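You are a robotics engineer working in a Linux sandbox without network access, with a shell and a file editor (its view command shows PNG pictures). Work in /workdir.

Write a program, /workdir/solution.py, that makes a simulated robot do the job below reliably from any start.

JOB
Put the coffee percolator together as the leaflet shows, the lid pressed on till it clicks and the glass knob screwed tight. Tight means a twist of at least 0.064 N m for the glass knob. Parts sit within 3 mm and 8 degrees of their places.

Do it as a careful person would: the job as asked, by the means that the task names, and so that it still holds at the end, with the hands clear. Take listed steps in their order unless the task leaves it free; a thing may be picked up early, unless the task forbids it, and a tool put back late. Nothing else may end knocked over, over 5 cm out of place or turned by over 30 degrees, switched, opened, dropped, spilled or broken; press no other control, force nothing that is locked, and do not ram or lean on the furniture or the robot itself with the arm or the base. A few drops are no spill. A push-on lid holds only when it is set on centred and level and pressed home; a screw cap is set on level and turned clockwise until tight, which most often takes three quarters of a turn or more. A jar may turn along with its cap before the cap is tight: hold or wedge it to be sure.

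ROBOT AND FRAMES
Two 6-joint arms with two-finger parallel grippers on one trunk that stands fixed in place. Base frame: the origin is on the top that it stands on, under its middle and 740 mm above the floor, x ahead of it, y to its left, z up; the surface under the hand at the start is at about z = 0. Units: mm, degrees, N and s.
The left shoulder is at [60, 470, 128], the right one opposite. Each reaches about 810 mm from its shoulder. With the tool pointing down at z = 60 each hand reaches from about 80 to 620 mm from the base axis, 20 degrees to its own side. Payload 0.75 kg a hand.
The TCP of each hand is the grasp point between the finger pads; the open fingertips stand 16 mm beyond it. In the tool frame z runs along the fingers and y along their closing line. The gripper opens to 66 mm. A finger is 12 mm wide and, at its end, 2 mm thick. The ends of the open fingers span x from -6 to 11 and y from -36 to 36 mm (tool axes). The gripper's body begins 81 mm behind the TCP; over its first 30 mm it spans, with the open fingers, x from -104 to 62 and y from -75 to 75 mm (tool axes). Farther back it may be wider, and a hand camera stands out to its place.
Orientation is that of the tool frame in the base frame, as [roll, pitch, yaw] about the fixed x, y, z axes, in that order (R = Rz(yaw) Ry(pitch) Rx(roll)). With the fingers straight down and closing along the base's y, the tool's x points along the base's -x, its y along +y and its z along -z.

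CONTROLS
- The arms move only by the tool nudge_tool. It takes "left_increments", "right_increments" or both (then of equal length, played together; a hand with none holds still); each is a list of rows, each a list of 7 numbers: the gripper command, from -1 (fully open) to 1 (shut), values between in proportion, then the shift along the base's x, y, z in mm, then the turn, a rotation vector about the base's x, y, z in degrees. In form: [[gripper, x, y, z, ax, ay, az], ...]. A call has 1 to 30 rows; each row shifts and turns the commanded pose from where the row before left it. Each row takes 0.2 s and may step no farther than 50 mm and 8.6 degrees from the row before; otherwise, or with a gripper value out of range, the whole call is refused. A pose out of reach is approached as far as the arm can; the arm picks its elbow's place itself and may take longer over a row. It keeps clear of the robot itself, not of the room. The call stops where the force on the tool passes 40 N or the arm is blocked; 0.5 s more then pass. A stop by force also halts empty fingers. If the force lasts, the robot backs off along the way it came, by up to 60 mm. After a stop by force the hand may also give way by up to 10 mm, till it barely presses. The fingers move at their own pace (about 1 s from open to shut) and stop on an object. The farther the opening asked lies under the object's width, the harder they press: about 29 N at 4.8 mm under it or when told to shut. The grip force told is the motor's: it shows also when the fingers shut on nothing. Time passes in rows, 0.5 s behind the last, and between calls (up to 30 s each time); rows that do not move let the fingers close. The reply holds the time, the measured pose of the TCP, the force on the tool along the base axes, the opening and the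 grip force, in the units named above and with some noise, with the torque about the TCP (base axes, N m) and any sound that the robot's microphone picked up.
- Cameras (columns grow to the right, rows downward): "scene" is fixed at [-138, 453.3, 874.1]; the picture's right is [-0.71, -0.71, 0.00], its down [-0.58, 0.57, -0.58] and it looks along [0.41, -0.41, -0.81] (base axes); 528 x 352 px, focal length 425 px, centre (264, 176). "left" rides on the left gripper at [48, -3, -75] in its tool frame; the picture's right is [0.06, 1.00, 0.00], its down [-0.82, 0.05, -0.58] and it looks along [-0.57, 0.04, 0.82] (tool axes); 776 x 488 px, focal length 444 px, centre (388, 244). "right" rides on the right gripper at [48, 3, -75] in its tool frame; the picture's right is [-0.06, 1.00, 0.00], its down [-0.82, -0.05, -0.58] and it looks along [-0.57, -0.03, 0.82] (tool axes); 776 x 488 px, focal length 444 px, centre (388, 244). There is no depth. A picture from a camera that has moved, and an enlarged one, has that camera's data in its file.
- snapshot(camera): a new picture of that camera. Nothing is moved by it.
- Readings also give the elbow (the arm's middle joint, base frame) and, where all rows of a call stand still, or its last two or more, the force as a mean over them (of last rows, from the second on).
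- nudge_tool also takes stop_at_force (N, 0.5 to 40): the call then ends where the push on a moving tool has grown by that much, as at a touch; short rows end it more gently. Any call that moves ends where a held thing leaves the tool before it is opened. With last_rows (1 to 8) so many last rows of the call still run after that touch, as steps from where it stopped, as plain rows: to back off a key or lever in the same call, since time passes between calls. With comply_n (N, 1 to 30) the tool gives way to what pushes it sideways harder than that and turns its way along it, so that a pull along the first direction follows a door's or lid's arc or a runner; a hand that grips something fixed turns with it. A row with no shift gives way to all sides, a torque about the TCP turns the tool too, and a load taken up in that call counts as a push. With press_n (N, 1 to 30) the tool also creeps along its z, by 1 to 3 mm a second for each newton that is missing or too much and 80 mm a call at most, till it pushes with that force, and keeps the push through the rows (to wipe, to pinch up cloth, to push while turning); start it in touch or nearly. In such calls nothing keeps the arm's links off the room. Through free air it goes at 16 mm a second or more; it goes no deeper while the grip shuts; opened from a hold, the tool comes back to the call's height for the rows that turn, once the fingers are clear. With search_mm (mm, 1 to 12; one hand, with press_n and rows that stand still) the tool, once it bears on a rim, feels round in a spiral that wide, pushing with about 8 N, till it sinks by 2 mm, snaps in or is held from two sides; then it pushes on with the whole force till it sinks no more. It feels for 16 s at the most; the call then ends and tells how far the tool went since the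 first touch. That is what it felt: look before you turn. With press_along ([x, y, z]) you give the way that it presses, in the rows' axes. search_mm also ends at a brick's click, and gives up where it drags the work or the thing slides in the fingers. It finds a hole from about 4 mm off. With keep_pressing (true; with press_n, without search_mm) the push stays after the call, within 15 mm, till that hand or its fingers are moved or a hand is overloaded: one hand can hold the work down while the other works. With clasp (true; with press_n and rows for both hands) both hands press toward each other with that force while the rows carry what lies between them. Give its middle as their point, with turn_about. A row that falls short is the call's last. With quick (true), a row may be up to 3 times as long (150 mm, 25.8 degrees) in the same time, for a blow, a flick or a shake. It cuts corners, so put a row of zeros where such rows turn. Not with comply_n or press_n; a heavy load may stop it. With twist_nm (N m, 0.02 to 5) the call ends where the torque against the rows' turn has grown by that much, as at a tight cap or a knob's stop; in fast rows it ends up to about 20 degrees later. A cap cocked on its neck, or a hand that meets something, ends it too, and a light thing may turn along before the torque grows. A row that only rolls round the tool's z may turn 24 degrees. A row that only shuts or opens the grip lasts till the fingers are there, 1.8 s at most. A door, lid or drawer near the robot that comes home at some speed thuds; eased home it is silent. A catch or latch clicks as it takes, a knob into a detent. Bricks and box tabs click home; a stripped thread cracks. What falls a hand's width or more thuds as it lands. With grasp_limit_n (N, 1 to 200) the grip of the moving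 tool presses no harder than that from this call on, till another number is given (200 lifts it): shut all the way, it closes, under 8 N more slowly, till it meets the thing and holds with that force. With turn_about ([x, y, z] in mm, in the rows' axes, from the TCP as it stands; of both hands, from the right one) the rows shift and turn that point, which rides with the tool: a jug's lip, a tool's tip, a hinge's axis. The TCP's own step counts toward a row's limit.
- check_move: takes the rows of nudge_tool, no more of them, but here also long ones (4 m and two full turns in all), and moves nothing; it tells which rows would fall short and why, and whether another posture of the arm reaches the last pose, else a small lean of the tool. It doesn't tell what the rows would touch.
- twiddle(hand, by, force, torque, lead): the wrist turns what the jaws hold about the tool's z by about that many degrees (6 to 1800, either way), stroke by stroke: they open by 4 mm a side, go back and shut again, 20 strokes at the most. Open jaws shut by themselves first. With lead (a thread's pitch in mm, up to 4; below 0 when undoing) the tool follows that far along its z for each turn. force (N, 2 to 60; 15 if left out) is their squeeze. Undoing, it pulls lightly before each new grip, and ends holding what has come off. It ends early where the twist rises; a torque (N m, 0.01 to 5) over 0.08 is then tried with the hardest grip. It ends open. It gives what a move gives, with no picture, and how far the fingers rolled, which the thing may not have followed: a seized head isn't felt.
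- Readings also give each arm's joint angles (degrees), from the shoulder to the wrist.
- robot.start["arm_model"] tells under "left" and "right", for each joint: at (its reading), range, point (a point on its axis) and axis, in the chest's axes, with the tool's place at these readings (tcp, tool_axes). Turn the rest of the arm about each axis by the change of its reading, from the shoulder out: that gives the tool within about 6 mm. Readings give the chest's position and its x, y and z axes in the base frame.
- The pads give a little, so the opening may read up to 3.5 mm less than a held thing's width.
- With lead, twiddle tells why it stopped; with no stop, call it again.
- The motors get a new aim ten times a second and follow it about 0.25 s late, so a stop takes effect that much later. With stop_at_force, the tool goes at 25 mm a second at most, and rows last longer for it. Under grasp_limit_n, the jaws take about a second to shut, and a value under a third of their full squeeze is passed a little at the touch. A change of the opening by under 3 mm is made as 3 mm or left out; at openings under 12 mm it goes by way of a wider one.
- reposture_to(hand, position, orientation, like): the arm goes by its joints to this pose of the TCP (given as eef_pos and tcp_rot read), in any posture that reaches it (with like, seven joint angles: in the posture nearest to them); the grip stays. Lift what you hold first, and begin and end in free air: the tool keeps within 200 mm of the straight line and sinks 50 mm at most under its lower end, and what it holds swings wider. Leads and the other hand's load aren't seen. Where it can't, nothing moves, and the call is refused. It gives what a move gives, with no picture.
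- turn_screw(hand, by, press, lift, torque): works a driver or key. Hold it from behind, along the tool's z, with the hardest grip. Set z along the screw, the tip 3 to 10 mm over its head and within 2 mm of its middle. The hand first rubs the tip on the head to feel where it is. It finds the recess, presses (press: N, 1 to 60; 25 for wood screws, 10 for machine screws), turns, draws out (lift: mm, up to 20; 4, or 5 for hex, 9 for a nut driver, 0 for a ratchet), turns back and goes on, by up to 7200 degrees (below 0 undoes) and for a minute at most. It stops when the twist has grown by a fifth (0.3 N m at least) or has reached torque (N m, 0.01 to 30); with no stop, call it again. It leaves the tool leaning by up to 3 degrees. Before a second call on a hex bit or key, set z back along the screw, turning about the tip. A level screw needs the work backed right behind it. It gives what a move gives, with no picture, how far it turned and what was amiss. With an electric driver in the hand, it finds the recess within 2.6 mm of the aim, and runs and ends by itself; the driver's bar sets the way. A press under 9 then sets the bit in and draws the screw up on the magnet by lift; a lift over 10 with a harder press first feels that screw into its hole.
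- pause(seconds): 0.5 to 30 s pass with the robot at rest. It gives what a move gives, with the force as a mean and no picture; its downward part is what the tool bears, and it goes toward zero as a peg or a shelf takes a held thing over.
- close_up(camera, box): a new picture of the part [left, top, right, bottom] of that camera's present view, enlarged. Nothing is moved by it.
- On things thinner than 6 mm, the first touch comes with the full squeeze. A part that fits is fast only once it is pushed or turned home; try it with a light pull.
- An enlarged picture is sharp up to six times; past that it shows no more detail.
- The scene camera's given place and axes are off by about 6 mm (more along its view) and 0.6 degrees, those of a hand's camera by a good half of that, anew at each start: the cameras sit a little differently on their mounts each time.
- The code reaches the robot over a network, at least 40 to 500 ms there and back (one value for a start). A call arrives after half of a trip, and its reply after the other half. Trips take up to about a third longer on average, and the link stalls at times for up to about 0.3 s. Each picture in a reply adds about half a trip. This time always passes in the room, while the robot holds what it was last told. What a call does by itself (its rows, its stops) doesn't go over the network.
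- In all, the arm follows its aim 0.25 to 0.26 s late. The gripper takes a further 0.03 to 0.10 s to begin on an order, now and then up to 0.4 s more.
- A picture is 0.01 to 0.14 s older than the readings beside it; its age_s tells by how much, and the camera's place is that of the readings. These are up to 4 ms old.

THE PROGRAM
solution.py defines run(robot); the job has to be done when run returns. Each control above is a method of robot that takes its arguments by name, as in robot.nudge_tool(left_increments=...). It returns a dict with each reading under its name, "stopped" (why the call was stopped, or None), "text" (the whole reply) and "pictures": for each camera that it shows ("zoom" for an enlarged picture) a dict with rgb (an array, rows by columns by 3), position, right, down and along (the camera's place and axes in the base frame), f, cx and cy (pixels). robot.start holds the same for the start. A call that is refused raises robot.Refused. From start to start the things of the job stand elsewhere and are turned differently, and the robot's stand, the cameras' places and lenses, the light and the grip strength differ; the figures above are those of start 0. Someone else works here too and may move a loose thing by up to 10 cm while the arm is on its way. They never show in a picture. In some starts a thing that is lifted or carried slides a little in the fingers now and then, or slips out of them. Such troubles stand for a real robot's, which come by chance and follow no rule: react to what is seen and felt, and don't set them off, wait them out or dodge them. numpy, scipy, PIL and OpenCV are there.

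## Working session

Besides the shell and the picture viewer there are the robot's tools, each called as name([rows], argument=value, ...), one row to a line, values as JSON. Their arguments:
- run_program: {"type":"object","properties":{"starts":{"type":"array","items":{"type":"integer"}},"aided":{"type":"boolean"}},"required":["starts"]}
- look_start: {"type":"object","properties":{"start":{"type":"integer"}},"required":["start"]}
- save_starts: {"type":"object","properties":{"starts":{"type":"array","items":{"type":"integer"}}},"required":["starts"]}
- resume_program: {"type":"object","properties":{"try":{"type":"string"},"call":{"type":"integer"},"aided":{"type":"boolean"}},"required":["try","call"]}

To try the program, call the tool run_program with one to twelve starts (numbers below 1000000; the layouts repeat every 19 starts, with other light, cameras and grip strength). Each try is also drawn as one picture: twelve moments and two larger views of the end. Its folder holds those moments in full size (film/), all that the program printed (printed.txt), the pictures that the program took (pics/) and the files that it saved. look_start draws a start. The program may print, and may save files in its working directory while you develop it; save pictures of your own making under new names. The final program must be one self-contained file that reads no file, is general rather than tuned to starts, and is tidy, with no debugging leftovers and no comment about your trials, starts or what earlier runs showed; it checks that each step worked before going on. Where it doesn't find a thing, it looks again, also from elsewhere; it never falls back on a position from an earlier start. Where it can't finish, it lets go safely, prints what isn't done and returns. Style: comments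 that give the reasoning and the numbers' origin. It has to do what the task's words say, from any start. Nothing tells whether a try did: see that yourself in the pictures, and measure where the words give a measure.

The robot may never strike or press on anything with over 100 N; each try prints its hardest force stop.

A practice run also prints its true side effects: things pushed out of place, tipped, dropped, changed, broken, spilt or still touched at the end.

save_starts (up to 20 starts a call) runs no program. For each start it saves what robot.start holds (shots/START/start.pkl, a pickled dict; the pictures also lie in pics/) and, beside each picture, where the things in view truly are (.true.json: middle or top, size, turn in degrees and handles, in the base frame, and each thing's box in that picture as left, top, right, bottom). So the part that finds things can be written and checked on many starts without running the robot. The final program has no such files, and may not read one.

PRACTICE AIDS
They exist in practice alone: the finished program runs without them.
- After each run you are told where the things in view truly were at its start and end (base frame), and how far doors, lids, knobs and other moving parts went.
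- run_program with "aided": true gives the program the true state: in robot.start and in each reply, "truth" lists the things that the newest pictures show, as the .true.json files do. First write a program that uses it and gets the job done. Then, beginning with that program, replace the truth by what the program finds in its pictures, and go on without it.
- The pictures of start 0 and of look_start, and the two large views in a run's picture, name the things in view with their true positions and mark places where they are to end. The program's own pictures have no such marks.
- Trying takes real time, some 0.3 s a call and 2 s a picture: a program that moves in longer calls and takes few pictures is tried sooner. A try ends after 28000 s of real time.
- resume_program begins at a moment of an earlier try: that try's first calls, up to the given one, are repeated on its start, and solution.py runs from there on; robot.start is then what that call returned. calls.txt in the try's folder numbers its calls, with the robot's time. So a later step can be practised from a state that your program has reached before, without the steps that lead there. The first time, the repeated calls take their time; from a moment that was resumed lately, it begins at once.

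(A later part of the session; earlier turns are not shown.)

```bash
cd /workdir; cat src/c_arm.py
```

```text
# ---------------------------------------------------------------------------
# The arms.
# ---------------------------------------------------------------------------

JOINT_AXES = np.eye(3)[[2, 1, 1, 0, 1, 0]]
TOOL_AT_REST = np.array([[0, 0, 1.0], [0, 1, 0], [-1, 0, 0]])
# The joints' ranges, narrowed so that the elbow stays bent and clear of what stands
# behind the shoulder, and the wrist is never straight.
LOWEST = np.array([-170, -62, 35, -85, 10, -172])
HIGHEST = np.array([170, 66, 175, 85, 122, 172])
SHOULDER, WRIST = [1], [3, 4]
# The joints' usual dead bands in degrees; the first two of the wrist have next to none.
BAND = np.array([0.4, 0.6, 0.4, 0.04, 0.04, 0.3])
# Where parts are held: mid-pad, 6 mm from the fingers' ends (tool frame).
PAD = np.array([2.5, 0, 10.5])

TRAY = 5.0  # height of the trays' floors

Shot = namedtuple("Shot", "raw joints opening")
Fix = namedtuple("Fix", "name joints point axis height weight")


def tool_axes(heading, tilt):
    """The tool pointing down with its camera looking toward the heading, then tilted that way."""
    return turn([0, 0, heading]) @ turn([0, -tilt, 0]) @ np.diag([-1.0, 1, -1])


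def camera_axes(raw):
    return np.array([raw["right"], raw["down"], raw["along"]]).T


class Linkage:
    """An arm's geometry, and what lies between its readings and its true pose."""

    # Zero errors of five joints, sag of four (degrees), turn of the camera on its
    # mount (degrees) and height of the shoulder (mm): how large each may be.
    DOUBT = np.array([2, 2, 2.5, 2.5, 2.5, 1, 1, 1, 1, 0.4, 0.4, 0.4, 2])

    def __init__(self, start, side):
        model = start["arm_model"][side]
        points = np.array(model["point"])
        upper = points[3] - points[1]
        self.shoulder = points[1] + np.round(start["chest position"])
        self.upper, self.fore = np.linalg.norm(upper), np.linalg.norm(points[5] - points[3])
        self.hand = np.linalg.norm(model["tcp"] - points[5])
        # The elbow stands off the upper arm's line by this angle.
        self.crank = 90 - model["at"][1] - np.degrees(np.arcsin(upper[2] / self.upper))
        self.ranges = (np.delete(model["range"], 2, 0) + [2, -2]).T
        self.links = np.zeros((6, 3))
        self.links[1] = turn([0, self.crank, 0]) @ UP * self.upper
        self.links[3, 0], self.links[5, 0] = self.fore, self.hand
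        self.errors = np.zeros(len(self.DOUBT))
        self.origin = np.zeros(3)

    def chain(self, joints):
        """The pose that the readings give for these joints, and what a weight at the TCP asks of each."""
        place, axes, hinges = self.shoulder, np.eye(3), []
        for axis, degrees, link in zip(JOINT_AXES, joints - [0, 0, 90, 0, 0, 0], self.links):
            hinges.append((place, axes @ axis))
            axes = axes @ turn(axis * degrees)
            place = place + axes @ link
        levers = [(place - at)[0] * axis[1] - (place - at)[1] * axis[0] for at, axis in hinges]
        return place, axes @ TOOL_AT_REST, np.array(levers)

    def solve(self, place, axes):
        """The joints for a pose as the readings give it, elbow up; out of reach, it falls short."""
        wrist = place - self.hand * axes[:, 2] - self.shoulder
        # The last 2 mm would take the elbow through the 10 degrees next to straight.
        wrist *= min(1, (self.upper + self.fore - 2) / np.linalg.norm(wrist))
        out, span = flat(wrist), np.linalg.norm(wrist)
        cosine = (self.upper ** 2 + span ** 2 - self.fore ** 2) / (2 * self.upper * span)
        lift = np.arctan2(wrist[2], out) + np.arccos(np.clip(cosine, -1, 1))
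        slope = bearing([out - self.upper * np.cos(lift), wrist[2] - self.upper * np.sin(lift)])
        forearm = turn([0, 0, bearing(wrist)]) @ turn([0, -slope, 0])
        rest = Rotation.from_matrix(forearm.T @ axes @ TOOL_AT_REST.T).as_euler("XYX", degrees=True)
        shoulder = 90 - self.crank - np.degrees(lift)
        return np.array([bearing(wrist), shoulder, 90 - shoulder - slope, *rest])

    def bend(self, joints):
        """What each joint truly has beyond its reading; sag goes with the lever, per 400 mm."""
        return np.r_[0, self.errors[:5]] + np.r_[0, self.errors[5:9], 0] * self.chain(joints)[2] / 400

    def pose(self, joints):
        place, axes, _ = self.chain(joints + self.bend(joints))
        return place + self.origin + self.errors[12] * UP, axes

    def joints(self, place, axes):
        true = self.solve(place - self.origin - self.errors[12] * UP, axes)
        return true - self.bend(true - self.bend(true))

    def room(self, place, axes):
        """Degrees left to the nearest joint limit; below 0 the pose can't be had."""
        joints = self.joints(place, axes)
        return min((joints - LOWEST).min(), (HIGHEST - joints).min())

    def outward(self, point):
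        return bearing(point - self.shoulder)


class Arm:
    """Moves, grip and camera of one arm, in true coordinates as far as they are known."""

    def __init__(self, robot, side, sounds):
        self.robot, self.side, self.sounds = robot, side, sounds
        self.sign = 1 if side == "left" else -1
        self.linkage = Linkage(robot.start, side)
        # Bare table to work on a part that has fallen: ahead of the arm's base, outside the trays.
        self.yard = self.linkage.shoulder * LEVEL + [285, -20 * self.sign, 0]
        self.read(robot.start)
        self.lens = robot.start["pictures"][side]
        place, axes, _ = self.linkage.chain(self.joints)
        self.mount = axes.T @ (self.lens["position"] - place), axes.T @ camera_axes(self.lens)
        self.mount_shift, self.seen = np.zeros(3), []
        # held: a gripped part's foot and axis in the tool frame; taken: the tool's axes then.
        self.grip, self.held, self.taken = -1.0, None, None
        self.stops = 0
        # A soft joint with friction comes to rest at its aim plus a bias, short of that by
        # a dead band.  Both are learnt move by move (degrees; one Kalman filter a joint).
        self.aim, self.bias, self.aim_known = self.joints, np.zeros(6), True
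        self.band = BAND.copy()
        self.spread = np.array([np.diag([1, (band / 3) ** 2]) for band in self.band])

    def read(self, reply):
        self.reply, self.rested = reply, False
        axes = Rotation.from_euler("xyz", reply[self.side + "_tcp_rot"], degrees=True).as_matrix()
        self.joints = self.linkage.solve(np.array(reply[self.side + "_eef_pos"]), axes)
        self.opening = reply[self.side + "_gripper_width"]
        self.sounds += re.findall("snap|click|pop|crack", "".join(re.findall("heard.*", reply["text"])))

    @property
    def axes(self):
        return self.linkage.pose(self.joints)[1]

    def where(self, point=PAD):
        """Where a point of the tool frame is."""
        place, axes = self.linkage.pose(self.joints)
        return place + axes @ point

    # -- moving

    def send(self, rows, **options):
        rows = [[float(self.grip), *map(float, row)] for row in rows]
        self.read(self.robot.nudge_tool(**{self.side + "_increments": rows}, **options))
        return self.reply["stopped"]

    def forget_aim(self):
        """After a stop or a press the robot's aim is somewhere near where the arm is."""
        self.aim, self.aim_known = self.joints - self.bias, False

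    def follow(self, path, idle=(), **options):
        """Go through the joint positions, leading each joint by its dead band.

        Idle joints are aimed at the middle of theirs, where they stick best."""
        start = before = self.joints
        lead = np.clip(self.aim + self.bias - start, -self.band, self.band)
        lead[list(idle)] = 0
        place, axes, _ = self.linkage.chain(self.aim)
        rows = []
        for joints in np.clip(path, *self.linkage.ranges):
            lead = np.clip(lead + 30 * (joints - before), -self.band, self.band)
            before, self.aim = joints, joints - self.bias + lead
            new_place, new_axes, _ = self.linkage.chain(self.aim)
            row = np.r_[new_place - place, turn_of(new_axes @ axes.T)]
            pieces = 1 + int(max(np.linalg.norm(row[:3]) / 49, np.linalg.norm(row[3:]) / 8.5))
            rows += [row / pieces] * pieces
            place, axes = new_place, new_axes
        for first in range(0, len(rows), 30):
            if self.send(rows[first:first + 30], **options):
                self.forget_aim()
                self.stops += "left the tool" not in self.reply["stopped"]
                raise Trouble(f"the {self.side} arm was stopped: {self.reply['stopped']}")
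        if "out of reach" in self.reply["text"]:
            self.forget_aim()
        elif self.aim_known and np.abs(self.joints - before).max() < 8:
            self.learn(self.joints - start, lead / self.band)
        else:
            # After a touch, or a miss that no friction explains, the arm shows where its aim is.
            self.aim, self.aim_known = self.joints - self.bias + lead, True

    def learn(self, moved, leads):
        far = np.abs(moved).max()
        for j, lead in enumerate(leads):
            if lead == 0 and abs(moved[j]) > 0.2:
                lead = np.sign(moved[j])  # An idle joint that slid has stopped at its band's edge.
            # The bias is mostly sag, which changes as the arm travels.
            self.spread[j] += np.diag([(0.01 * far) ** 2 + 0.03 ** 2, (0.003 * far * self.band[j]) ** 2])
            surprise = self.joints[j] - self.aim[j] - self.bias[j] + lead * self.band[j]
            # Only a joint that slid, or one that stuck although it was led, tells anything.
            if (abs(moved[j]) > 0.05 or abs(surprise) > 0.25 if j in WRIST else
                    abs(lead) > 0.99 and (moved[j] * lead > 0.12 or surprise * lead < 0)):
                row = np.array([1, -lead])
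                # Each move ends some 0.17 degrees off by chance; that is averaged, not chased.
                gain = self.spread[j] @ row / (row @ self.spread[j] @ row + 0.17 ** 2)
                self.bias[j] = np.clip(self.bias[j] + gain[0] * surprise, -7, 7)
                self.band[j] = np.clip(self.band[j] + gain[1] * surprise, BAND[j] / 2, BAND[j] * 2)
                self.spread[j] -= np.outer(gain, row @ self.spread[j])

    def go(self, goal, axes=None, point=PAD, pace=25.0, **options):
        """Bring a point of the tool to the goal, at up to "pace" mm a row.

        The way is an arc about the shoulder.  The tool turns the way round that the wrist allows:
        about its own axis, or about the vertical if it holds something, which so stays upright."""
        axes = self.axes if axes is None else axes
        ends, leans, laden = [], [], self.held is not None
        for place, frame in ((self.where(point), self.axes), (goal, axes)):
            heading, outward = bearing(frame[:, 1]) - 90, self.linkage.outward(place)
            roll = self.linkage.joints(place - frame @ point, frame)[5]
            aside = wrap(heading - outward + roll) - roll
            ends.append([flat(place - self.linkage.shoulder), outward, place[2], aside])
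            leans.append(turn([0, 0, -outward - aside * laden]) @ frame @ turn([0, 0, aside * (not laden)]))

        def pose_at(share):
            out, outward, height, aside = np.add(ends[0], share * np.subtract(ends[1], ends[0]))
            lean = turn(share * turn_of(leans[1] @ leans[0].T)) @ leans[0]
            frame = turn([0, 0, outward + aside * laden]) @ lean @ turn([0, 0, -aside * (not laden)])
            place = self.linkage.shoulder * LEVEL + turn([0, 0, outward]) @ [out, 0, height]
            frame = self.leaning(place, frame, point, elbow=27)
            return place - frame @ point, frame

        # Rows are eased in and out, which makes the middle ones half as long again.
        poses = [pose_at(share) for share in np.linspace(0, 1, 9)]
        rows = 1 + int(12 * max(max(np.linalg.norm(a[0] - b[0]) / pace,
                                    np.linalg.norm(turn_of(a[1] @ b[1].T)) / 6)
                                for a, b in zip(poses, poses[1:])))
        legs = 1 + rows // 30
        shares = np.linspace(0, 1, rows // legs + 2)[1:]
        for leg in range(legs):
            self.follow([self.linkage.joints(*pose_at((leg + s * s * (3 - 2 * s)) / legs)) for s in shares],
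                        **options)

    def wheel(self, goal, axes):
        """Go straight to the goal with a large turn of the tool, made the way that its joints would."""
        first, start, end = self.where(), self.joints, self.linkage.joints(goal - axes @ PAD, axes)
        shares = np.linspace(0, 1, 6 + int(np.abs(end - start).max() / 3))[1:]
        frames = [(s, self.linkage.pose(start + s * (end - start))[1]) for s in shares ** 2 * (3 - 2 * shares)]
        self.follow([self.linkage.joints(first + s * (goal - first) - frame @ PAD, frame) for s, frame in frames])

    def leaning(self, goal, axes, point=PAD, elbow=LOWEST[2]):
        """These axes, leant away from the shoulder by as little as brings the goal within reach."""
        hinge = turn([0, 0, self.linkage.outward(goal)]) @ [0, -1, 0]
        for degrees in range(36):
            leant = turn(degrees * hinge) @ axes
            joints = self.linkage.joints(goal - leant @ point, leant)
            if joints[2] >= elbow and joints[4] <= HIGHEST[4]:
                break
        return leant

    def rise(self, height, **options):
        """Go straight up by that much, or as far toward it as the arm reaches."""
        place, axes = self.linkage.pose(self.joints)
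        while height > 0 and self.linkage.room(place + height * UP, axes) < -3:
            height -= 5
        if height > 0:
            self.go(self.where() + height * UP, **options)

    def edge(self, goal, point, joints, rows=1, **options):
        """Bring a point of the tool to the goal by these joints alone, the others left stuck."""
        def place(change):
            tried = self.joints.copy()
            tried[joints] += change
            tcp, axes = self.linkage.pose(tried)
            return tcp + axes @ point

        # Two joints can only set it level-wise.
        counts = LEVEL if len(joints) == 2 else 1
        change = np.zeros(6)
        change[joints] = least_squares(lambda c: (place(c) - goal) * counts, np.zeros(len(joints))).x
        self.follow([self.joints + change * (k + 1) / rows for k in range(rows)],
                    set(range(6)) - set(joints), **options)

    def settle(self, goal, axes, point=PAD, within=0.8, height_within=1.5):
        """Creep up on a pose.  The wrist has far less friction, so it does the last millimetres."""
        for _ in range(6):
            miss = goal - self.where(point)
            if flat(miss) > 3.5 or abs(miss[2]) > 12 or np.linalg.norm(turn_of(axes @ self.axes.T)) > 1.5:
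                self.go(goal, axes, point, pace=10)
            elif abs(miss[2]) > height_within:
                self.edge(goal, point, SHOULDER + WRIST, 2)
            elif flat(miss) > within:
                self.edge(goal, point, WRIST)
            else:
                break

    def press(self, force, roll=0.0):
        """Push down, rolling the tool clockwise; returns the twist that is read against that.

        The tool gives way sideways: soft joints would else turn the push into a shove."""
        count = max(2, int(roll / 6)) if roll else 7
        row = [0, 0, 0, *self.linkage.chain(self.joints)[1][:, 2] * roll / count]
        self.send([row] * count, press_n=force, press_along=[0, 0, -1], comply_n=2,
                  **({"twist_nm": 0.3} if roll else {}))
        self.forget_aim()
        return self.reply[self.side + "_torque"][2]

    def open(self, width):
        self.grip, self.held = max(1 - width / 33, -1), None
        self.send([[0] * 6])

    def shut(self):
        self.grip = 1
        self.send([[0] * 6])

    # -- looking

    def camera(self, joints):
        """The camera's true place and axes; its mount turns about the pads, which fix its place."""
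        place, axes = self.linkage.pose(joints)
        twist = turn(self.linkage.errors[9:12])
        return place + axes @ (PAD + twist @ (self.mount[0] + self.mount_shift - PAD)), axes @ twist @ self.mount[1]

    def shoot(self, centre=None, radius=None):
        """A new picture, enlarged to a ball about the centre if one is given."""
        size = np.array([776, 488])
        if not self.rested:
            # The joints creep on for a moment after a move.
            self.read(self.robot.pause(seconds=0.6))
            self.rested = True
        if centre is None:
            raw = self.robot.snapshot(camera=self.side)["pictures"][self.side]
        else:
            whole = Picture(self.lens, *self.camera(self.joints))
            half = size / 2 * np.clip(radius * whole.scale(centre) / (size[1] / 2), 1 / 6, 1)
            middle = np.clip(whole.project(centre), half, size - half)
            box = [float(v) for v in (*(middle - half), *(middle + half))]
            raw = self.robot.close_up(camera=self.side, box=box)["pictures"]["zoom"]
        return Shot(raw, self.joints, self.opening)

    def view(self, shot):
        picture = Picture(shot.raw, *self.camera(shot.joints))
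        self.mask(picture, shot.joints, shot.opening)
        return picture

    def mask(self, picture, joints, opening):
        place, axes = self.linkage.pose(joints)
        for corners in on_fingers(FINGER, opening) + on_fingers(FINGER_MOUNT, opening):
            picture.hide(place + corners @ axes.T)

    def look(self, centre=None, radius=None):
        return self.view(self.shoot(centre, radius))

    def find_fingers(self, shots):
        """Correct the camera's place on its mount, which is some mm off, by where the fingers show."""
        found = sorted((finger_shift(Picture(shot.raw, *self.mount), shot.opening) for shot in shots),
                       key=lambda result: -result[1])
        self.mount_shift = -np.median([shift for shift, _ in found[:3]], axis=0)

    def remember(self, name, shot, sighting):
        """Keep a sighting of a part at rest, in the camera's own frame, to calibrate on."""
        place, axes = self.camera(shot.joints)
        ring_height = SHAPES[name][0].z
        self.seen.append(Fix(name, shot.joints, axes.T @ (sighting.foot + ring_height * sighting.axis - place),
                             axes.T @ sighting.axis, ring_height + (0 if name == "pot" else TRAY),
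                             sighting.match * sighting.seen ** 2))

    def calibrate(self):
        """Find the linkage's errors: a part stands upright, at a known height, and in one place."""
        def misses(errors, fixes):
            self.linkage.errors = errors
            rows = []
            for fix in fixes:
                place, axes = self.camera(fix.joints)
                rows.append([*(place + axes @ fix.point - fix.height * UP), *np.degrees(axes @ fix.axis)[:2] / 0.6])
            rows, names = np.array(rows), np.array([fix.name for fix in fixes])
            weights = np.array([fix.weight for fix in fixes])
            for name in set(names):
                rows[names == name, :2] -= np.average(rows[names == name, :2], 0, weights[names == name])
            return rows * weights[:, None]

        def solve(fixes):
            return least_squares(lambda e: np.r_[misses(e, fixes).ravel(), e / self.linkage.DOUBT],
                                 self.linkage.errors, loss="soft_l1", max_nfev=30).x

        # The worst sighting is left out while it misses by over 4 mm: a mistake, or a thing moved.
        fixes = list(self.seen)
        while True:
            if len(fixes) < 3:
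                raise Trouble(f"the {self.side} camera sees too few parts")
            sizes = np.linalg.norm(misses(solve(fixes), fixes), axis=1)
            if sizes.max() < 4:
                return sizes
            del fixes[sizes.argmax()]
```

```bash
cd /workdir; sed -n 1,380p src/d_job.py
```

```text
# ---------------------------------------------------------------------------
# The job.
# ---------------------------------------------------------------------------

RIM = 135.0  # height of the pot
TIP = 140.0  # height of the stem's tip once it stands in the pot
ALOFT = 220 * UP  # where the hand can lean any way, and a held stem still clears the table

# radius, height: the part's size.  hold, width: how high over its foot it is gripped,
# and how wide it is there.  tilt: the tool's, leaning away from the shoulder for reach
# with the camera on the upper side, from where it looks down on the part.
# entry: the height of its foot at which it meets what it goes on or into.
# release: the height at which it is let go; the fingers fit 30 mm into the pot, and
# what is threaded on the stem slides the rest.  seat: the height at which it ends.
Part = namedtuple("Part", "radius height hold width tilt entry release seat")
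PARTS = {
    "stem": Part(25, 135, 116, 8, -20, 10, 5.5, 5),
    "spring": Part(7.5, 16, 10, 15, None, TIP, 102, 55),
    "basket": Part(44, 42, 33, 14, None, TIP, 78, 71),
    "filter": Part(38.5, 16, 11, 22, -24, 112, 101, 74),
    "spreader": Part(47, 19, 15.3, 18, None, TIP, 112, 109.5),
    "lid": Part(58, 32, 25, 36, -16, RIM, 129, 127.5),
    "knob": Part(18, 32, 18.5, 32, 0, 159, 157, 153.3),
}
PITCH = 3.0  # of the knob's thread
WOUND = 160  # the camera's turn from looking outward at which the wrist can roll furthest clockwise
LARGE = ["pot", "lid", "spreader", "basket", "filter"]
SURE = 1.2  # a vote (the matches cubed, summed) that takes two good pictures at least
RADIUS = {"pot": 55, **{name: part.radius for name, part in PARTS.items()}}

# Survey poses of the left arm (mirrored for the right): x, y, how far the camera is turned
# from looking outward, tilt.  They cover its half of the table and work every wrist joint.
SURVEY = [(115, 235, 75, -12), (230, 260, 55, -15), (240, 200, 160, -20), (50, 320, 15, -15),
          (210, 320, -50, -15), (200, 200, -135, -25), (170, 100, -5, -10), (270, 100, -20, -10)]
# Views of the pot's mouth: degrees off the vertical toward the shoulder, distance, the tool's
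# tilt, and the camera's turns to choose from.  The second is from above, the last from afar.
SIDEWAYS, ABOVE, AFAR = (35, 210, 0, [-15, 15]), (12, 180, -33, [-165, 165]), (55, 300, 18, [0])

# The outside of the gripper's body, as the task gives it, and of the wrist behind it.
BODY = np.array([[x, y, z] for x in (-104, -50, 0, 62) for y in (-75, 0, 75) for z in (-81, -111)]
                + [[x, y, -200] for x in (-45, 45) for y in (-45, 45)])


def ring(centre, radius, axis=UP):
    u, v = across(axis, np.array([1.0, 0, 0]))
    around = np.linspace(0, 2 * np.pi, 24, endpoint=False)[:, None]
    return centre + radius * (np.cos(around) * u + np.sin(around) * v)


def pad_for(name):
    """The knob has to sit on the axis that the wrist rolls about."""
    return PAD * [name != "knob", 1, 1]


def opening_for(name):
    return PARTS[name].width + (14 if name == "spring" else 26)


def good(sighting, match=0.6):
    return sighting.match >= match and sighting.seen >= 0.15


def upright(name, sighting):
    """The sighting stood on end about its main circle, which is what is measured best."""
    return sighting._replace(foot=sighting.foot + SHAPES[name][0].z * (sighting.axis - UP), axis=UP)


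class Job:
    def __init__(self, robot):
        self.robot = robot
        self.sounds = []
        self.arms = [Arm(robot, side, self.sounds) for side in ("left", "right")]
        self.lying = {}          # where the parts stand that are not in yet
        self.pot = None          # the middle of the pot's foot
        self.front = None        # how far ahead the farthest part stood
        self.homes = {}          # where parts were last taken, left or lost
        self.missed = []         # places where a close look didn't find the part in hand
        self.at_first = {}       # each arm's survey pictures
        self.tip = np.zeros(3)   # the stem's tip off the pot's axis
        self.on_pot = set()      # the parts that have been put in or on
        self.drag = [0.1]        # the twists read while the knob turned
        self.tight = False

    def other(self, arm):
        return self.arms[arm is self.arms[0]]

    # -- finding things

    def take_station(self, arm, station):
        x, y, aside, tilt = station
        place = np.array([x, y * arm.sign, 240.0])
        arm.go(place, tool_axes(arm.linkage.outward(place) + aside * arm.sign, tilt), pace=35)

    def tour(self, arm):
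        shots = []
        for station in SURVEY:
            self.take_station(arm, station)
            shots.append(arm.shoot())
        return shots

    @staticmethod
    def sweep(picture, name, heights, count, lean):
        """Search the stretch of table that a picture shows."""
        along = picture.axes[:, 2]
        middle = picture.position + along * (heights[0] + SHAPES[name][0].z - picture.position[2]) / along[2]
        return search(picture, name, middle * LEVEL, 220, heights, count, lean)

    def learn_arm(self, arm, shots):
        """Calibrate the arm on the large parts; until then they seem up to 25 mm and 6 degrees off."""
        arm.find_fingers(shots)
        for shot in shots:
            picture, kept = arm.view(shot), {}
            found = [(name, sighting) for name in LARGE
                     for sighting in self.sweep(picture, name, range(-20, 31, 10), 2, 5)]
            for name, sighting in sorted(found, key=lambda pair: -pair[1].match):
                # One thing in the picture is one part: the one that it matches best.
                ray = unit(sighting.foot + SHAPES[name][0].z * sighting.axis - picture.position)
                if good(sighting, 0.72) and name not in kept and all(angle(ray, r) > 6 for r in kept.values()):
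                    kept[name] = ray
                    arm.remember(name, shot, sighting)
        arm.calibrate()
        pots = self.votes("pot", [(arm, shots)], range(-15, 16, 10), 3)
        if not pots:
            raise Trouble("the pot is not to be seen")
        # It is at the pot that the arm has to be most exact.
        for view in (ABOVE, SIDEWAYS, AFAR):
            self.watch(arm, pots[0].foot * LEVEL + RIM * UP, view)
            shots.append(arm.shoot(pots[0].foot * LEVEL + RIM * UP, 85))
            for sighting in search(arm.view(shots[-1]), "pot", pots[0].foot * LEVEL, 30, range(-15, 16, 6), 2, 3)[:1]:
                if good(sighting):
                    arm.remember("pot", shots[-1], sighting)
        arm.calibrate()
        self.take_station(arm, SURVEY[0])
        return self.votes("pot", [(arm, shots[-3:])], [0])[0].foot

    def votes(self, name, tours, heights, lean=0.5):
        """The places where a part shows, the one that most pictures agree on first."""
        taken = {key: s.foot for key, s in self.lying.items() if key not in self.on_pot}
        taken = {"pot": self.pot, **taken} if heights == [TRAY] else {}
        found = [upright(name, s) for arm, shots in tours for shot in shots
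                 for s in self.sweep(arm.view(shot), name, heights, 2 if name in LARGE else 5, lean)]
        found = [s for s in found if good(s, 0.5) and min(heights) - 7 < s.foot[2] < max(heights) + 7
                 and all(key == name or flat(s.foot - foot) > RADIUS[key] for key, foot in taken.items())]
        places = []
        while found:
            groups = [[t for t in found if flat(t.foot - s.foot) < 8] for s in found]
            group = max(groups, key=lambda members: sum(t.match ** 3 for t in members))
            places.append(Sighting(np.median([t.foot for t in group], axis=0), UP,
                                   sum(t.match ** 3 for t in group), len(group)))
            found = [s for s in found if flat(s.foot - places[-1].foot) > 15]
        return places

    def survey(self):
        self.take_station(self.arms[1], SURVEY[0])
        tours, pots = [], []
        for arm in self.arms:
            shots = self.tour(arm)
            tours.append((arm, list(shots)))
            self.at_first[arm.side] = list(shots)
            pots.append(self.learn_arm(arm, shots))
        # Both arms are to mean the same place by the same numbers, at least near the pot.
        self.pot = (pots[0] + pots[1]) / 2 * LEVEL
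        for arm, pot in zip(self.arms, pots):
            arm.linkage.origin += (self.pot - pot) * LEVEL
        self.front = self.pot[0]
        for name in sorted(PARTS, key=lambda key: -RADIUS[key]):
            place = self.find(name, tours)
            if place.match > 0:
                self.lying[name] = place
            if place.match > SURE:
                self.front = max(self.front, place.foot[0])

    def misses(self, place):
        return sum(flat(place - missed) < 10 for missed in self.missed)

    def find(self, name, tours):
        """Where a part most likely stands, with a match of 0 if it doesn't show.

        A place counts less for each miss there, and a faint one not at all if it may be on the leaflet."""
        places = [s._replace(match=s.match * 0.3 ** self.misses(s.foot))
                  for s in self.votes(name, tours, [TRAY]) if s.match > SURE or s.foot[0] < self.front + 40]
        return max(places, key=lambda s: s.match, default=Sighting(None, UP, 0, 0))

    def outside(self):
        """The shape that the pot shows from above, and the height of that shape's foot."""
        return ("lid", PARTS["lid"].seat) if "lid" in self.on_pot else ("pot", 0.0)

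    def look_round(self, arm):
        """New pictures of the arm's half of the table; the pot's place is brought up to date."""
        shots = [arm.shoot()] + self.tour(arm)
        self.watch(arm, self.pot + RIM * UP, AFAR)
        shots.append(arm.shoot())
        self.take_station(arm, SURVEY[0])
        shape, height = self.outside()
        pots = [s for s in self.votes(shape, [(arm, shots)], [height]) if s.match > SURE / 2]
        if pots:
            self.pot = pots[0].foot * LEVEL
        return shots

    def look_closely(self, arm, name, spot):
        """Enlarged pictures of a spot from 280 mm, from up to three sides."""
        shots = []
        for aside in (-100, 0, 100):
            axes = tool_axes(arm.linkage.outward(spot) + aside, -15)
            goal = spot + axes @ (PAD - arm.mount[0] - 280 * arm.mount[1][:, 2])
            axes = arm.leaning(goal, axes)
            if self.worth(arm, axes, [goal], PAD, 66, name) > -20:
                arm.go(goal, axes)
                shots.append(arm.shoot(spot, 50 + PARTS[name].height / 3))
        return shots

    def refind(self, arm, name):
        """A part is not where it was: look with this camera, then the other, then whether it has fallen."""
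        tours = []
        for each in (arm, self.other(arm)):
            tours.append((each, self.look_round(each)))
            place = self.find(name, tours)
            if place.match > SURE:
                break
        else:
            if name in FALLS and name in self.homes:
                place = self.find(name, tours + [(arm, self.rescue(arm, name, tours[0][1]))])
        if place.match == 0:
            raise Trouble(f"the {name} is not to be found")
        self.lying[name] = place._replace(foot=place.foot * LEVEL) if flat(place.foot - arm.yard) < 20 else place

    # -- choosing poses

    def clearance(self, arm, place, axes, opening, but=None):
        """The least gap between the hand at this pose and what stands about, in mm."""
        fingers = np.concatenate(on_fingers(FINGER[:5], opening) + on_fingers(FINGER[:2], 0))
        points = place + np.r_[BODY, fingers] @ axes.T
        # Each as an upright cylinder: the arm's base, the camera's pole, the parts.
        things = [(arm.linkage.shoulder, 75, 190), (arm.linkage.shoulder, 130, 70), (np.zeros(3), 45, 400)]
        things += [(thing.foot, RADIUS[name], thing.foot[2] + PARTS[name].height)
                   for name, thing in self.lying.items() if name != but and name not in self.on_pot]
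        # Handle and spout reach 101 mm from the pot's axis, whichever way they point.
        things += [(self.pot, 101, RIM), (self.pot, 58, 160)]
        gaps = [np.maximum(np.hypot(*(points - centre)[:, :2].T) - radius, points[:, 2] - top).min()
                for centre, radius, top in things]
        # The leaflet stands at least 70 mm behind the parts, within 360 mm of the middle, and leans
        # back by one in two.  Beyond the table's ends there may be taller furniture.
        x, y, z = points.T
        return min(*gaps, np.maximum(self.front + 70 + 0.5 * z - x, np.abs(y) - 360).min(), 570 - np.abs(y).max())

    def worth(self, arm, axes, places, point, opening, but):
        """How well the tool, so turned, reaches all the places and keeps clear; below -500 not at all."""
        tcps = [place - axes @ point for place in places]
        # The trays' rims stand under 15 mm high.
        room = min(*(arm.linkage.room(tcp, axes) for tcp in tcps), (tcps[0] + BODY @ axes.T)[:, 2].min() - 15)
        gap = min(self.clearance(arm, tcp, axes, opening, but) for tcp in tcps)
        return (min(gap, 30) + 0.5 * min(room, 12) + (room < 0 or gap < -60) * (10 * min(room, 0) - 1000)
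                - 0.05 * abs(arm.linkage.joints(tcps[0], axes)[3]))

    @staticmethod
    def watch(arm, target, view):
        slant, distance, tilt, asides = view
        outward = arm.linkage.outward(target)
        eye = target + turn([0, 0, outward]) @ turn([0, -slant, 0]) @ UP * distance
        axes = tool_axes(outward + min(asides, key=lambda aside: abs(aside + arm.joints[5])), tilt)
        goal = eye + axes @ (PAD - arm.mount[0])
        arm.go(goal, arm.leaning(goal, axes))

    # -- single steps

    def sight(self, arm, name, guess, reach, rise=2.0, lean=0.5, match=0.55):
        """Measure a part in an enlarged picture; None if it is not within reach of the guess."""
        part = PARTS[name]
        picture = arm.look(guess.foot + part.height / 2 * guess.axis,
                           max(part.radius, 0.35 * part.height) + reach + 4)
        if name == "spring":
            rise, lean = 0.1, 0.1
        found = [fit(picture, SHAPES[name], guess.foot, guess.axis, min(4.0, 0.3 * part.radius), lean, rise)]
        found += search(picture, name, guess.foot, reach, [0], 2, lean, guess.axis)
        best = max(found, key=lambda s: s.match * min(s.seen, 0.3))
        return best if good(best, match) else None

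    def sight_pot(self, arm):
        """Look at the pot from above and bring its place and that of the stem's tip up to date.

        Returns the middle of its foot as this camera has it from there."""
        shape, height = self.outside()
        for radius, half in ((68, 10), (200, 130), (68, 10), (200, 130), (68, 10)):
            if half == 10:
                self.watch(arm, self.pot + (RIM + height / 5) * UP, ABOVE)
            picture = arm.look(self.pot + RIM * UP, radius)
            found = search(picture, shape, self.pot + height * UP, half, [-3, 3], 2, 1.0)
            if found and good(found[0], 0.55):
                foot = upright(shape, found[0]).foot - height * UP
                self.pot = foot * LEVEL
                if half == 10:
                    tip = self.sight_tip(picture, foot + TIP * UP, 8)
                    if tip is not None and "knob" not in self.on_pot:
                        self.tip = (tip - foot) * LEVEL
                    self.note("pot", foot, "tip", None if tip is None else tip - foot)
                    return foot
            elif half > 10:
                self.look_round(arm)
        raise Trouble("the pot is not to be seen")

    def measure(self, arm, name, thing, reach):
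        """Measure a part that is about to be taken."""
        seen = self.sight(arm, name, thing, reach, 3.0, 5.0 if name == "knob" else 0.7)
        if seen is None:
            self.missed.append(thing.foot)
            raise Trouble(f"the {name} is not where it was")
        return seen

    @staticmethod
    def shut_on(arm, name, goal, pad, within):
        """Shut the fingers if the pad has got to the goal, and check that they have the part."""
        miss = np.linalg.norm(goal - arm.where(pad))
        Job.note(None, "shut", name, goal - arm.where(pad))
        if miss > within:
            raise Trouble(f"the hand stays {miss:.0f} mm off the {name}")
        arm.shut()
        # The pads give, so the opening reads up to 3.5 mm under the part's width.
        if not -4.5 < arm.opening - PARTS[name].width < 3:
            raise Trouble(f"the grip on the {name} is {arm.opening} mm wide")

    def grasp(self, arm, name, thing, axes):
        """Come down on a part in two stages, measuring it at each, and shut the fingers on it."""
        part, pad = PARTS[name], pad_for(name)
        above = thing.foot + part.hold * thing.axis + (part.height - part.hold + 25) * UP
        arm.go(above, arm.leaning(above, axes, pad), pad, pace=12)
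        thing = self.measure(arm, name, thing, 6)
        arm.open(opening_for(name))
        arm.go(thing.foot + part.hold * thing.axis, axes, pad, pace=12)
        arm.settle(thing.foot + part.hold * thing.axis, axes, pad, 1.5)
        thing = self.measure(arm, name, thing, 4)
        arm.settle(thing.foot + part.hold * thing.axis, axes, pad, 0.9, 0.9)
        place, axes = arm.linkage.pose(arm.joints)
        self.shut_on(arm, name, thing.foot + part.hold * thing.axis, pad, 3.5)
        arm.held, arm.taken = ((axes.T @ (thing.foot - place)) * [1, 0, 1], axes.T @ thing.axis), axes
        return thing

    def pick(self, arm, name, tried):
        """Take a part off the table, with the hand turned otherwise than in the tries before."""
        part, thing, pad = PARTS[name], self.lying[name], pad_for(name)
        high = max(160 - part.hold, 65) * UP
        eye = arm.mount[0] + arm.mount_shift - PAD
        tilt = -bearing([-eye[2], eye[0]]) if part.tilt is None else part.tilt

        def hover_over(thing):
            grip = thing.foot + part.hold * thing.axis
            options = [turn(swing(UP, thing.axis)) @ tool_axes(arm.linkage.outward(grip) + aside, tilt)
                       for aside in range(-165, 166, 15)]
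            worths = [self.worth(arm, axes, [grip, grip + high], pad, opening_for(name), name)
                      - 15 * any(abs(axes[:, 1] @ old[:, 1]) > 0.8 for old in tried)
                      + 5 * (axes[:, 1] @ arm.axes[:, 1] > 0.99) for axes in options]
            if max(worths) < -500:
                raise Trouble(f"the {name} is out of reach")
            self.note("heading", np.argmax(worths) * 15 - 165, max(worths))
            arm.go(grip + high, options[np.argmax(worths)], pad)
            return options[np.argmax(worths)]

        arm.open(66)
        hover_over(thing)
        # Only from here can it be told how the part leans.
        thing = self.lying[name] = self.measure(arm, name, thing, 15)
        axes = hover_over(thing)
        self.homes[name] = thing.foot
        tried.append(axes)
        self.lying[name] = self.grasp(arm, name, thing, axes)
        arm.rise(high[2])

    @staticmethod
    def holding(arm):
        foot, axis = arm.held
        return Sighting(arm.where(foot), arm.axes @ axis, 0, 0)

    def check_hold(self, arm, name):
        """Measure how the part sits in the fingers, where it may have slid."""
        seen = self.holding(arm)
        if name == "stem":
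            # The camera looks along the stem, so only the size of its tip shows how far it has slid.
            top = seen.foot + PARTS[name].height * seen.axis
            picture = Picture(arm.shoot(top, 12).raw, *arm.camera(arm.joints))
```

```bash
cd /workdir; sed -n 380,720p src/d_job.py
```

```text
            picture = Picture(arm.shoot(top, 12).raw, *arm.camera(arm.joints))
            tip = fit(picture, SHAPES["tip"], top, seen.axis, 2.5, 0.1, 12)
            if good(tip):
                seen = seen._replace(foot=seen.foot + (tip.foot - top) @ seen.axis * seen.axis)
        # Deep in the pot the stem's foot can't be told from the ring that it goes into.
        if seen.foot[2] > 60:
            seen = (self.sight(arm, name, seen, 5, 0.5 if name == "stem" else 2.0, 2.0, 0.5)
                    or self.sight(arm, name, seen, 12, 8.0, 12.0, 0.4))
        if seen is None:
            raise Trouble(f"the {name} is not seen in the hand")
        place, axes = arm.linkage.pose(arm.joints)
        arm.held = axes.T @ (seen.foot - place), axes.T @ seen.axis

    def note(self, *what):
        pass

    @staticmethod
    def sight_tip(picture, guess, reach):
        """Where the tip of the standing stem is; None if it is not within reach of the guess."""
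        found = [fit(picture, SHAPES["tip"], place, UP, 1.2, 0.1, 0.1)
                 for place in [guess] + candidates(picture, SHAPES["tip"], guess, UP, reach, [0], 3)]
        best = max(found, key=lambda s: s.match * s.seen)
        # In the lid's shadow it is faint; less will do if it is just where it is expected.
        return best.foot if good(best, 0.4 if flat(best.foot - guess) < 4 else 0.5) else None

    def locate(self, arm, name, line):
        """The foot of the line that the held part has to go down, as its own camera has it."""
        held = self.holding(arm)
        if name in ("stem", "knob"):
            under, height = ("pot", 0) if name == "stem" else ("lid", PARTS["lid"].seat)
            picture = arm.look(line + RIM * UP, 70)
            for edge in SHAPES[name]:
                picture.hide(ring(held.foot + edge.z * held.axis, edge.r + 1.5, held.axis))
            seen = fit(picture, SHAPES[under], line + height * UP, UP, 6, 0.3, 3)
            if good(seen):
                return upright(under, seen).foot - height * UP
        else:
            aside = self.tip * (name == "lid")
            picture = arm.look(line + aside + TIP * UP, 16)
            tip = self.sight_tip(picture, line + aside + TIP * UP, 7)
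            if tip is not None:
                return tip - aside - TIP * UP
        raise Trouble(f"the place for the {name} is not where it was")

    def carry(self, arm, name, goal):
        """Bring the held part over the goal, upright; returns the tool's axes for that."""
        foot, axis = arm.held
        # Stand the part upright, then choose how to turn it about the vertical.
        level = turn(swing(arm.axes @ axis, UP)) @ arm.axes
        options = [turn([0, 0, arm.linkage.outward(goal) + aside - bearing(level[:, 1]) + 90]) @ level
                   for aside in ([WOUND] if name == "knob" else [-165, 165])]
        axes = min(options, key=lambda a: abs(arm.linkage.joints(goal - a @ foot, a)[5] - arm.joints[5]))
        here = arm.where(foot) * LEVEL + goal[2] * UP
        back = turn([0, 0, arm.linkage.outward(here) - arm.linkage.outward(goal)])
        arm.go(here, arm.leaning(here, back @ axes, foot), foot)
        arm.go(goal, arm.leaning(goal, axes, foot), foot)
        return axes

    def hover(self, arm, name, line, axes, height, within):
        """Hold the part upright at this height on the line, which is measured anew."""
        for _ in range(4):
            axes = turn(swing(axes @ arm.held[1], UP)) @ axes
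            goal = line + height * UP
            arm.settle(goal, arm.leaning(goal, axes, arm.held[0]), arm.held[0], within, 2)
            self.check_hold(arm, name)
            line = self.locate(arm, name, line)
            self.note(name, "line", line, arm.where(arm.held[0]) - line - height * UP)
            if flat(arm.where(arm.held[0]) - line) < within + 1 and angle(self.holding(arm).axis, UP) < 1.5:
                break
        return line, axes

    def put(self, arm, name):
        part = PARTS[name]
        threaded = name not in ("stem", "lid", "knob")
        line = self.pot + self.tip * threaded
        over = max(part.entry, TIP) + 12
        axes = self.carry(arm, name, line + (over + 8) * UP)
        line, axes = self.hover(arm, name, line, axes, over, 2)
        depth = max(part.entry - 9, part.release)
        for _ in range(5):
            line, axes = self.hover(arm, name, line, axes, part.entry + 6, 0.8)
            arm.edge(line + depth * UP, arm.held[0], SHOULDER + WRIST, 6)
            self.note(name, "entered", arm.where(arm.held[0]) - line - depth * UP, arm.reply[arm.side + "_wrist_force"])
            # A part that has caught on an edge stays high, or is pushed back in the fingers.
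            self.check_hold(arm, name)
            if name == "knob":
                line = self.locate(arm, name, line)
            miss = arm.where(arm.held[0]) - line - depth * UP
            self.note(name, "miss", miss)
            if miss[2] < 4 and (name != "knob" or flat(miss) < 0.9):
                break
        else:
            raise Trouble(f"the {name} doesn't go in")
        if threaded:
            # The stem has 3 mm of play in its well, and goes with the part: leave it in the middle.
            goal = line - self.tip + part.release * UP
            arm.go(goal, axes, arm.held[0], pace=5, stop_at_force=18)
            self.note(name, "down", arm.where(arm.held[0]) - goal, arm.reply[arm.side + "_wrist_force"])
            arm.settle(goal, axes, arm.held[0], 1.0, 3)
        self.on_pot.add(name)
        self.fasten(arm, name, arm.where(arm.held[0])[2] - line[2])

    def clicked(self):
        """The lid snaps as it goes home, and pops if it comes off again."""
        return [sound for sound in ["pop"] + self.sounds if sound != "crack"][-1] != "pop"

    def fasten(self, arm, name, height):
        """Press the lid home or screw the knob down from this height, and let go of the part."""
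        if name in ("lid", "knob"):
            # A lid takes up to about 25 N; no more is used than it needs.
            for force in (10, 16, 22, 30):
                if not self.clicked():
                    arm.press(force)
                    self.note("pressed", force, arm.where(arm.held[0]), arm.reply[arm.side + "_wrist_force"])
            if name == "knob":
                self.tight = self.screw(arm, (height - PARTS[name].seat) / PITCH * 360)
            # Without this the hand would fall by the joints' give as it opens.
            arm.press(1)
        arm.open(PARTS[name].width + 9)
        arm.rise(max(175 - arm.where()[2], 35), pace=12)
        arm.open(66)

    def screw(self, arm, left):
        """One stroke of the wrist toward the thread's end, so many degrees off; True if it is met.

        Pressing wedges the pot on the table, so that it takes over 0.3 N m to turn it along."""
        force = 12 if left > 20 else 20
        foot, axis = arm.held
        # A knob that has shifted in the fingers is only started, and then gripped anew.
        end = 165 if flat(foot + PARTS["knob"].hold * axis) < 1.5 and flat(axis) < 0.05 else arm.joints[5] + 60
        arm.press(force)
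        left = max(left, 0)
        while left > -25 and arm.joints[5] < min(end, 165) - 4:
            before = arm.joints[5]
            twist = arm.press(force, min(30 if left > 70 else 5, end - before))
            left -= max(arm.joints[5] - before, 3)
            self.note("rolled", round(left), twist, arm.reply[arm.side + "_torque"], arm.where(foot))
            # The wrist's own friction scatters by 0.05 N m, so 0.064 is sure only well above that.
            # After the robot's own stop at 0.3 N m the hand eases off, and the reading with it.
            if twist > np.median(self.drag) + 0.19 or "torque" in (arm.reply["stopped"] or ""):
                return True
            self.drag.append(twist)
        return False

    def inspect(self, arm, name):
        """Look from above whether the part is seated and fast; a loose lid or knob is worked on."""
        part = PARTS[name]
        seat = self.sight_pot(arm) + part.seat * UP
        seen = self.sight(arm, name, Sighting(seat, UP, 0, 0), 5, 5.0, 2.0, 0.45)
        self.note(name, "seated", seen and (seen.foot - seat, angle(seen.axis, UP), seen.match), self.sounds, self.tight)
        if seen is None or angle(seen.axis, UP) > 6 or seen.foot[2] - seat[2] > (6 if name == "knob" else 4):
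            self.on_pot.discard(name)
            raise Trouble(f"the {name} is not in its seat")
        high = seen.foot[2] - seat[2]
        if name not in ("lid", "knob") or self.clicked() and (name == "lid" or self.tight and high < 0.7):
            return True
        arm.open(66)
        self.grasp(arm, name, upright(name, seen), tool_axes(arm.linkage.outward(seat) + WOUND, part.tilt))
        self.fasten(arm, name, part.seat + high)
        return False

    # -- when something goes wrong

    def plan_overturn(self, arm, name, fall, thing):
        """Where and how to grip a fallen part across its axis, and to leave it on end in the arm's yard.

        For that the tool has to lean far toward the part's head.  Where there is no room for it,
        the part is left on its side instead, to be taken anew."""
        def best(place, hand, headings, tilt, cants=(0,)):
            options = [(cant, turn([0, 0, heading]) @ turn([0, tilt, 0]) @ turn([0, 0, cant]) @ hand)
                       for heading in headings for cant in cants]
            worths = [self.worth(arm, axes, [place, place * LEVEL + ALOFT], PAD, opening_for(name), name)
                      - abs(cant) / 4 - 16 * self.misses(place) for cant, axes in options]
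            return max(worths), (place, options[np.argmax(worths)][1])

        # On its side the stem is to point ahead, to fit the yard.  The others point to where the hand
        # has room, or as a last resort the other way.  Each heading has a most that it can be worth.
        plans, side = [], FALLS[name][0]
        lays = [(0, 6)] if name == "stem" else [(-135 * arm.sign, 6), (45 * arm.sign, -10)]
        # Raked over 45 degrees toward the stem's foot, the fingers would meet its collar.
        for hold, roll, rake in product(fall.holds, (0, 180), range(-45, 61, 5)):
            hand = tool_axes(0, 90 - rake) @ turn([0, 0, roll])
            grip = thing.foot + (hold - fall.holds[0]) * thing.axis
            # The fingers' ends are to stay above the table, or the tray that there may be.
            grip[2] = max(grip[2], 10 if flat(grip - arm.yard) < 60 else 13.5)
            first, take = best(grip, hand, bearing(thing.axis) + np.arange(0, 360, fall.alike),
                               angle(thing.axis, UP), (-20, 0, 20) if name == "stem" and grip[2] > 13 else (0,))
            # Left 2.5 mm short of upright and as much too high, it rights itself.
            second, leave = best(arm.yard + (hold + 2.5) * UP, hand, range(0, 360, 15), 150 / hold)
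            plans.append((0.9 * min(first, second) + 0.1 * max(first, second), take, leave))
            for heading, most in lays:
                laid = turn([0, 0, heading]) @ turn([0, -side.slope, 0]) @ [1, 0, 0]
                goal = arm.yard + (hold - side.holds[0] * LEVEL) * laid + (side.height + 2) * UP
                second, leave = best(goal, hand, [heading], angle(laid, UP))
                plans.append((0.9 * min(first, second, most) + 0.1 * min(first, second), take, leave))
        worth, take, leave = max(plans, key=lambda plan: plan[0])
        self.note("overturn", worth, take[0], -take[1][:, 2], leave[0], -leave[1][:, 2], take[1][2, 0], leave[1][2, 0])
        if worth < -15:
            raise Trouble(f"there is no way to stand the {name} up")
        return take, leave

    def overturn(self, arm, name, take, leave):
        """Grip a part at the first place and axes, turn it well above the table, and leave it at the second."""
        def come_down(place, axes):
            arm.wheel(place * LEVEL + ALOFT, axes)
            arm.go(place + 30 * UP, axes, pace=15)
            arm.settle(place + 30 * UP, axes, PAD, 2, 3)
            arm.go(place + 5 * UP, axes, pace=6)
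            arm.settle(place, axes, PAD, 1.5)
            self.note("at", arm.where() - place, arm.joints)

        self.missed.append(take[0])
        arm.open(opening_for(name))
        come_down(*take)
        self.shut_on(arm, name, take[0], PAD, 5)
        self.missed.clear()
        arm.rise(ALOFT[2] - arm.where()[2], pace=15)
        come_down(*leave)
        arm.open(opening_for(name))
        arm.rise(ALOFT[2] - arm.where()[2], pace=15)
        arm.open(66)
        arm.wheel(leave[0] * LEVEL + ALOFT, tool_axes(arm.linkage.outward(leave[0]), -10))

    def rescue(self, arm, name, shots):
        """Look for a part lying where nothing lay at first, and stand it up; returns close pictures of it."""
        now, then = ([arm.view(shot) for shot in group] for group in (shots, self.at_first[arm.side]))
        home = self.homes[name]
        for picture in then:
            picture.hide(np.r_[ring(home, RADIUS[name] + 4), ring(home + 20 * UP, RADIUS[name] + 4)])
        # Rims and drawings can score as high as the part, but that seldom gets far from where it fell.
        spots = [(s.match * np.exp(-flat(s.foot - fall.holds[0] * s.axis - home) / 400), s.foot)
                 for fall in FALLS[name] for s in search_fallen(now, then, fall, home, 190)]
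        for _ in range(5):
            spot = max(spots, key=lambda pair: pair[0] * 0.6 ** self.misses(pair[1]))[1]
            shots = self.look_closely(arm, name, spot)
            if shots and self.find(name, [(arm, shots)]).match > SURE / 2:
                break
            fallen = measure_fallen([arm.view(shot) for shot in shots], name, spot)
            self.note("fallen", spot, fallen and (fallen[1].foot, bearing(fallen[1].axis), angle(fallen[1].axis, UP), fallen[1].match))
            if fallen is None:
                self.missed.append(spot)
                continue
            print(f"The {name} has fallen over.")
            self.overturn(arm, name, *self.plan_overturn(arm, name, *fallen))
            self.homes[name], spots = arm.yard, [(1, arm.yard + 15 * UP)]
        self.take_station(arm, SURVEY[0])
        return shots

    def set_down(self, arm, name):
        """Put the held part back as it stood."""
        (foot, axis), thing = arm.held, self.lying[name]
        axes = turn(swing(arm.taken @ axis, thing.axis)) @ arm.taken
        above = thing.foot * LEVEL + max(arm.where(foot)[2], 70) * UP
        arm.go(above, arm.leaning(above, axes, foot), foot)
        arm.go(thing.foot + 15 * UP, axes, foot, pace=15)
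        arm.settle(thing.foot + 15 * UP, axes, foot, 2, 3)
        arm.edge(thing.foot, foot, SHOULDER + WRIST, 6)
        arm.open(opening_for(name))
        arm.rise(200 - arm.where()[2], pace=15)

    def get_clear(self, arm, name):
        """Draw the hand straight up; an empty one is opened."""
        if arm.held is not None and arm.opening < PARTS[name].width - 4.5:
            # Lost over the pot, the part may well have slid down into its place.
            if flat(arm.where(arm.held[0]) - self.pot) < 20:
                self.on_pot.add(name)
            arm.held = None
        if arm.held is None and arm.grip > 0:
            self.homes[name] = arm.where() * LEVEL + TRAY * UP
        if arm.held is None or name in self.on_pot:
            arm.open(max(arm.opening, PARTS[name].width + 9))
        arm.rise(200 - arm.where()[2] if arm.held is None else 175 - arm.where(arm.held[0])[2], pace=12)

    def recover(self, arm, name):
        """Get clear, and look anew for whatever may have moved."""
        self.get_clear(arm, name)
        if arm.held is not None:
            # What is held blinds the hand's camera, so it makes way for the other one.
            foot, place = arm.held[0], np.array([220.0, 260 * arm.sign, 175])
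            back = turn([0, 0, arm.linkage.outward(place) - arm.linkage.outward(arm.where(foot))])
            arm.go(place, back @ arm.axes, foot)
            self.sight_pot(self.other(arm))
            self.take_station(self.other(arm), SURVEY[0])
            return
        arm.open(66)
        if name not in self.on_pot:
            self.refind(arm, name)

    def step(self, name):
        """Fit one part, in up to twelve goes."""
        arm, tried, self.missed = self.arms[0], [], []
        upset, failures = name not in self.lying, 0
        for _ in range(12):
            try:
                if upset:
                    self.recover(arm, name)
                    if arm.held is not None and failures > 1:
                        self.set_down(arm, name)
                    upset = False
                if name not in self.on_pot:
                    if arm.held is None:
                        arm, failures = self.arms[int(self.lying[name].foot[1] < self.pot[1])], 0
                        self.pick(arm, name, tried)
                    self.put(arm, name)
                if self.inspect(arm, name):
                    self.take_station(arm, SURVEY[0])
                    return
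            except Trouble as trouble:
                print(f"With the {name}: {trouble}.")
                upset, failures = True, failures + 1
                if sum(each.stops for each in self.arms) > 4:
                    raise Trouble("the arms keep meeting something that is not seen")
        raise Trouble(f"the {name} could not be fitted")

    def let_go(self, name):
        """Leave off: a held part goes back to where it was taken, and the hands draw up."""
        for arm in self.arms:
            try:
                self.get_clear(arm, name)
                if arm.held is not None:
                    self.set_down(arm, name)
            except (Trouble, self.robot.Refused) as trouble:
                print(f"The {arm.side} hand could not get clear: {trouble}.")


def run(robot):
    job, left = Job(robot), list(PARTS)
    try:
        job.survey()
        while left:
            job.step(left[0])
            del left[0]
    except (Trouble, robot.Refused) as trouble:
        job.let_go(left[0])
        print(f"Not done, since {trouble}.  Still to be fitted: {', '.join(left)}.")
    else:
        print("The percolator is put together, the lid clicked home and the knob tight.")
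```

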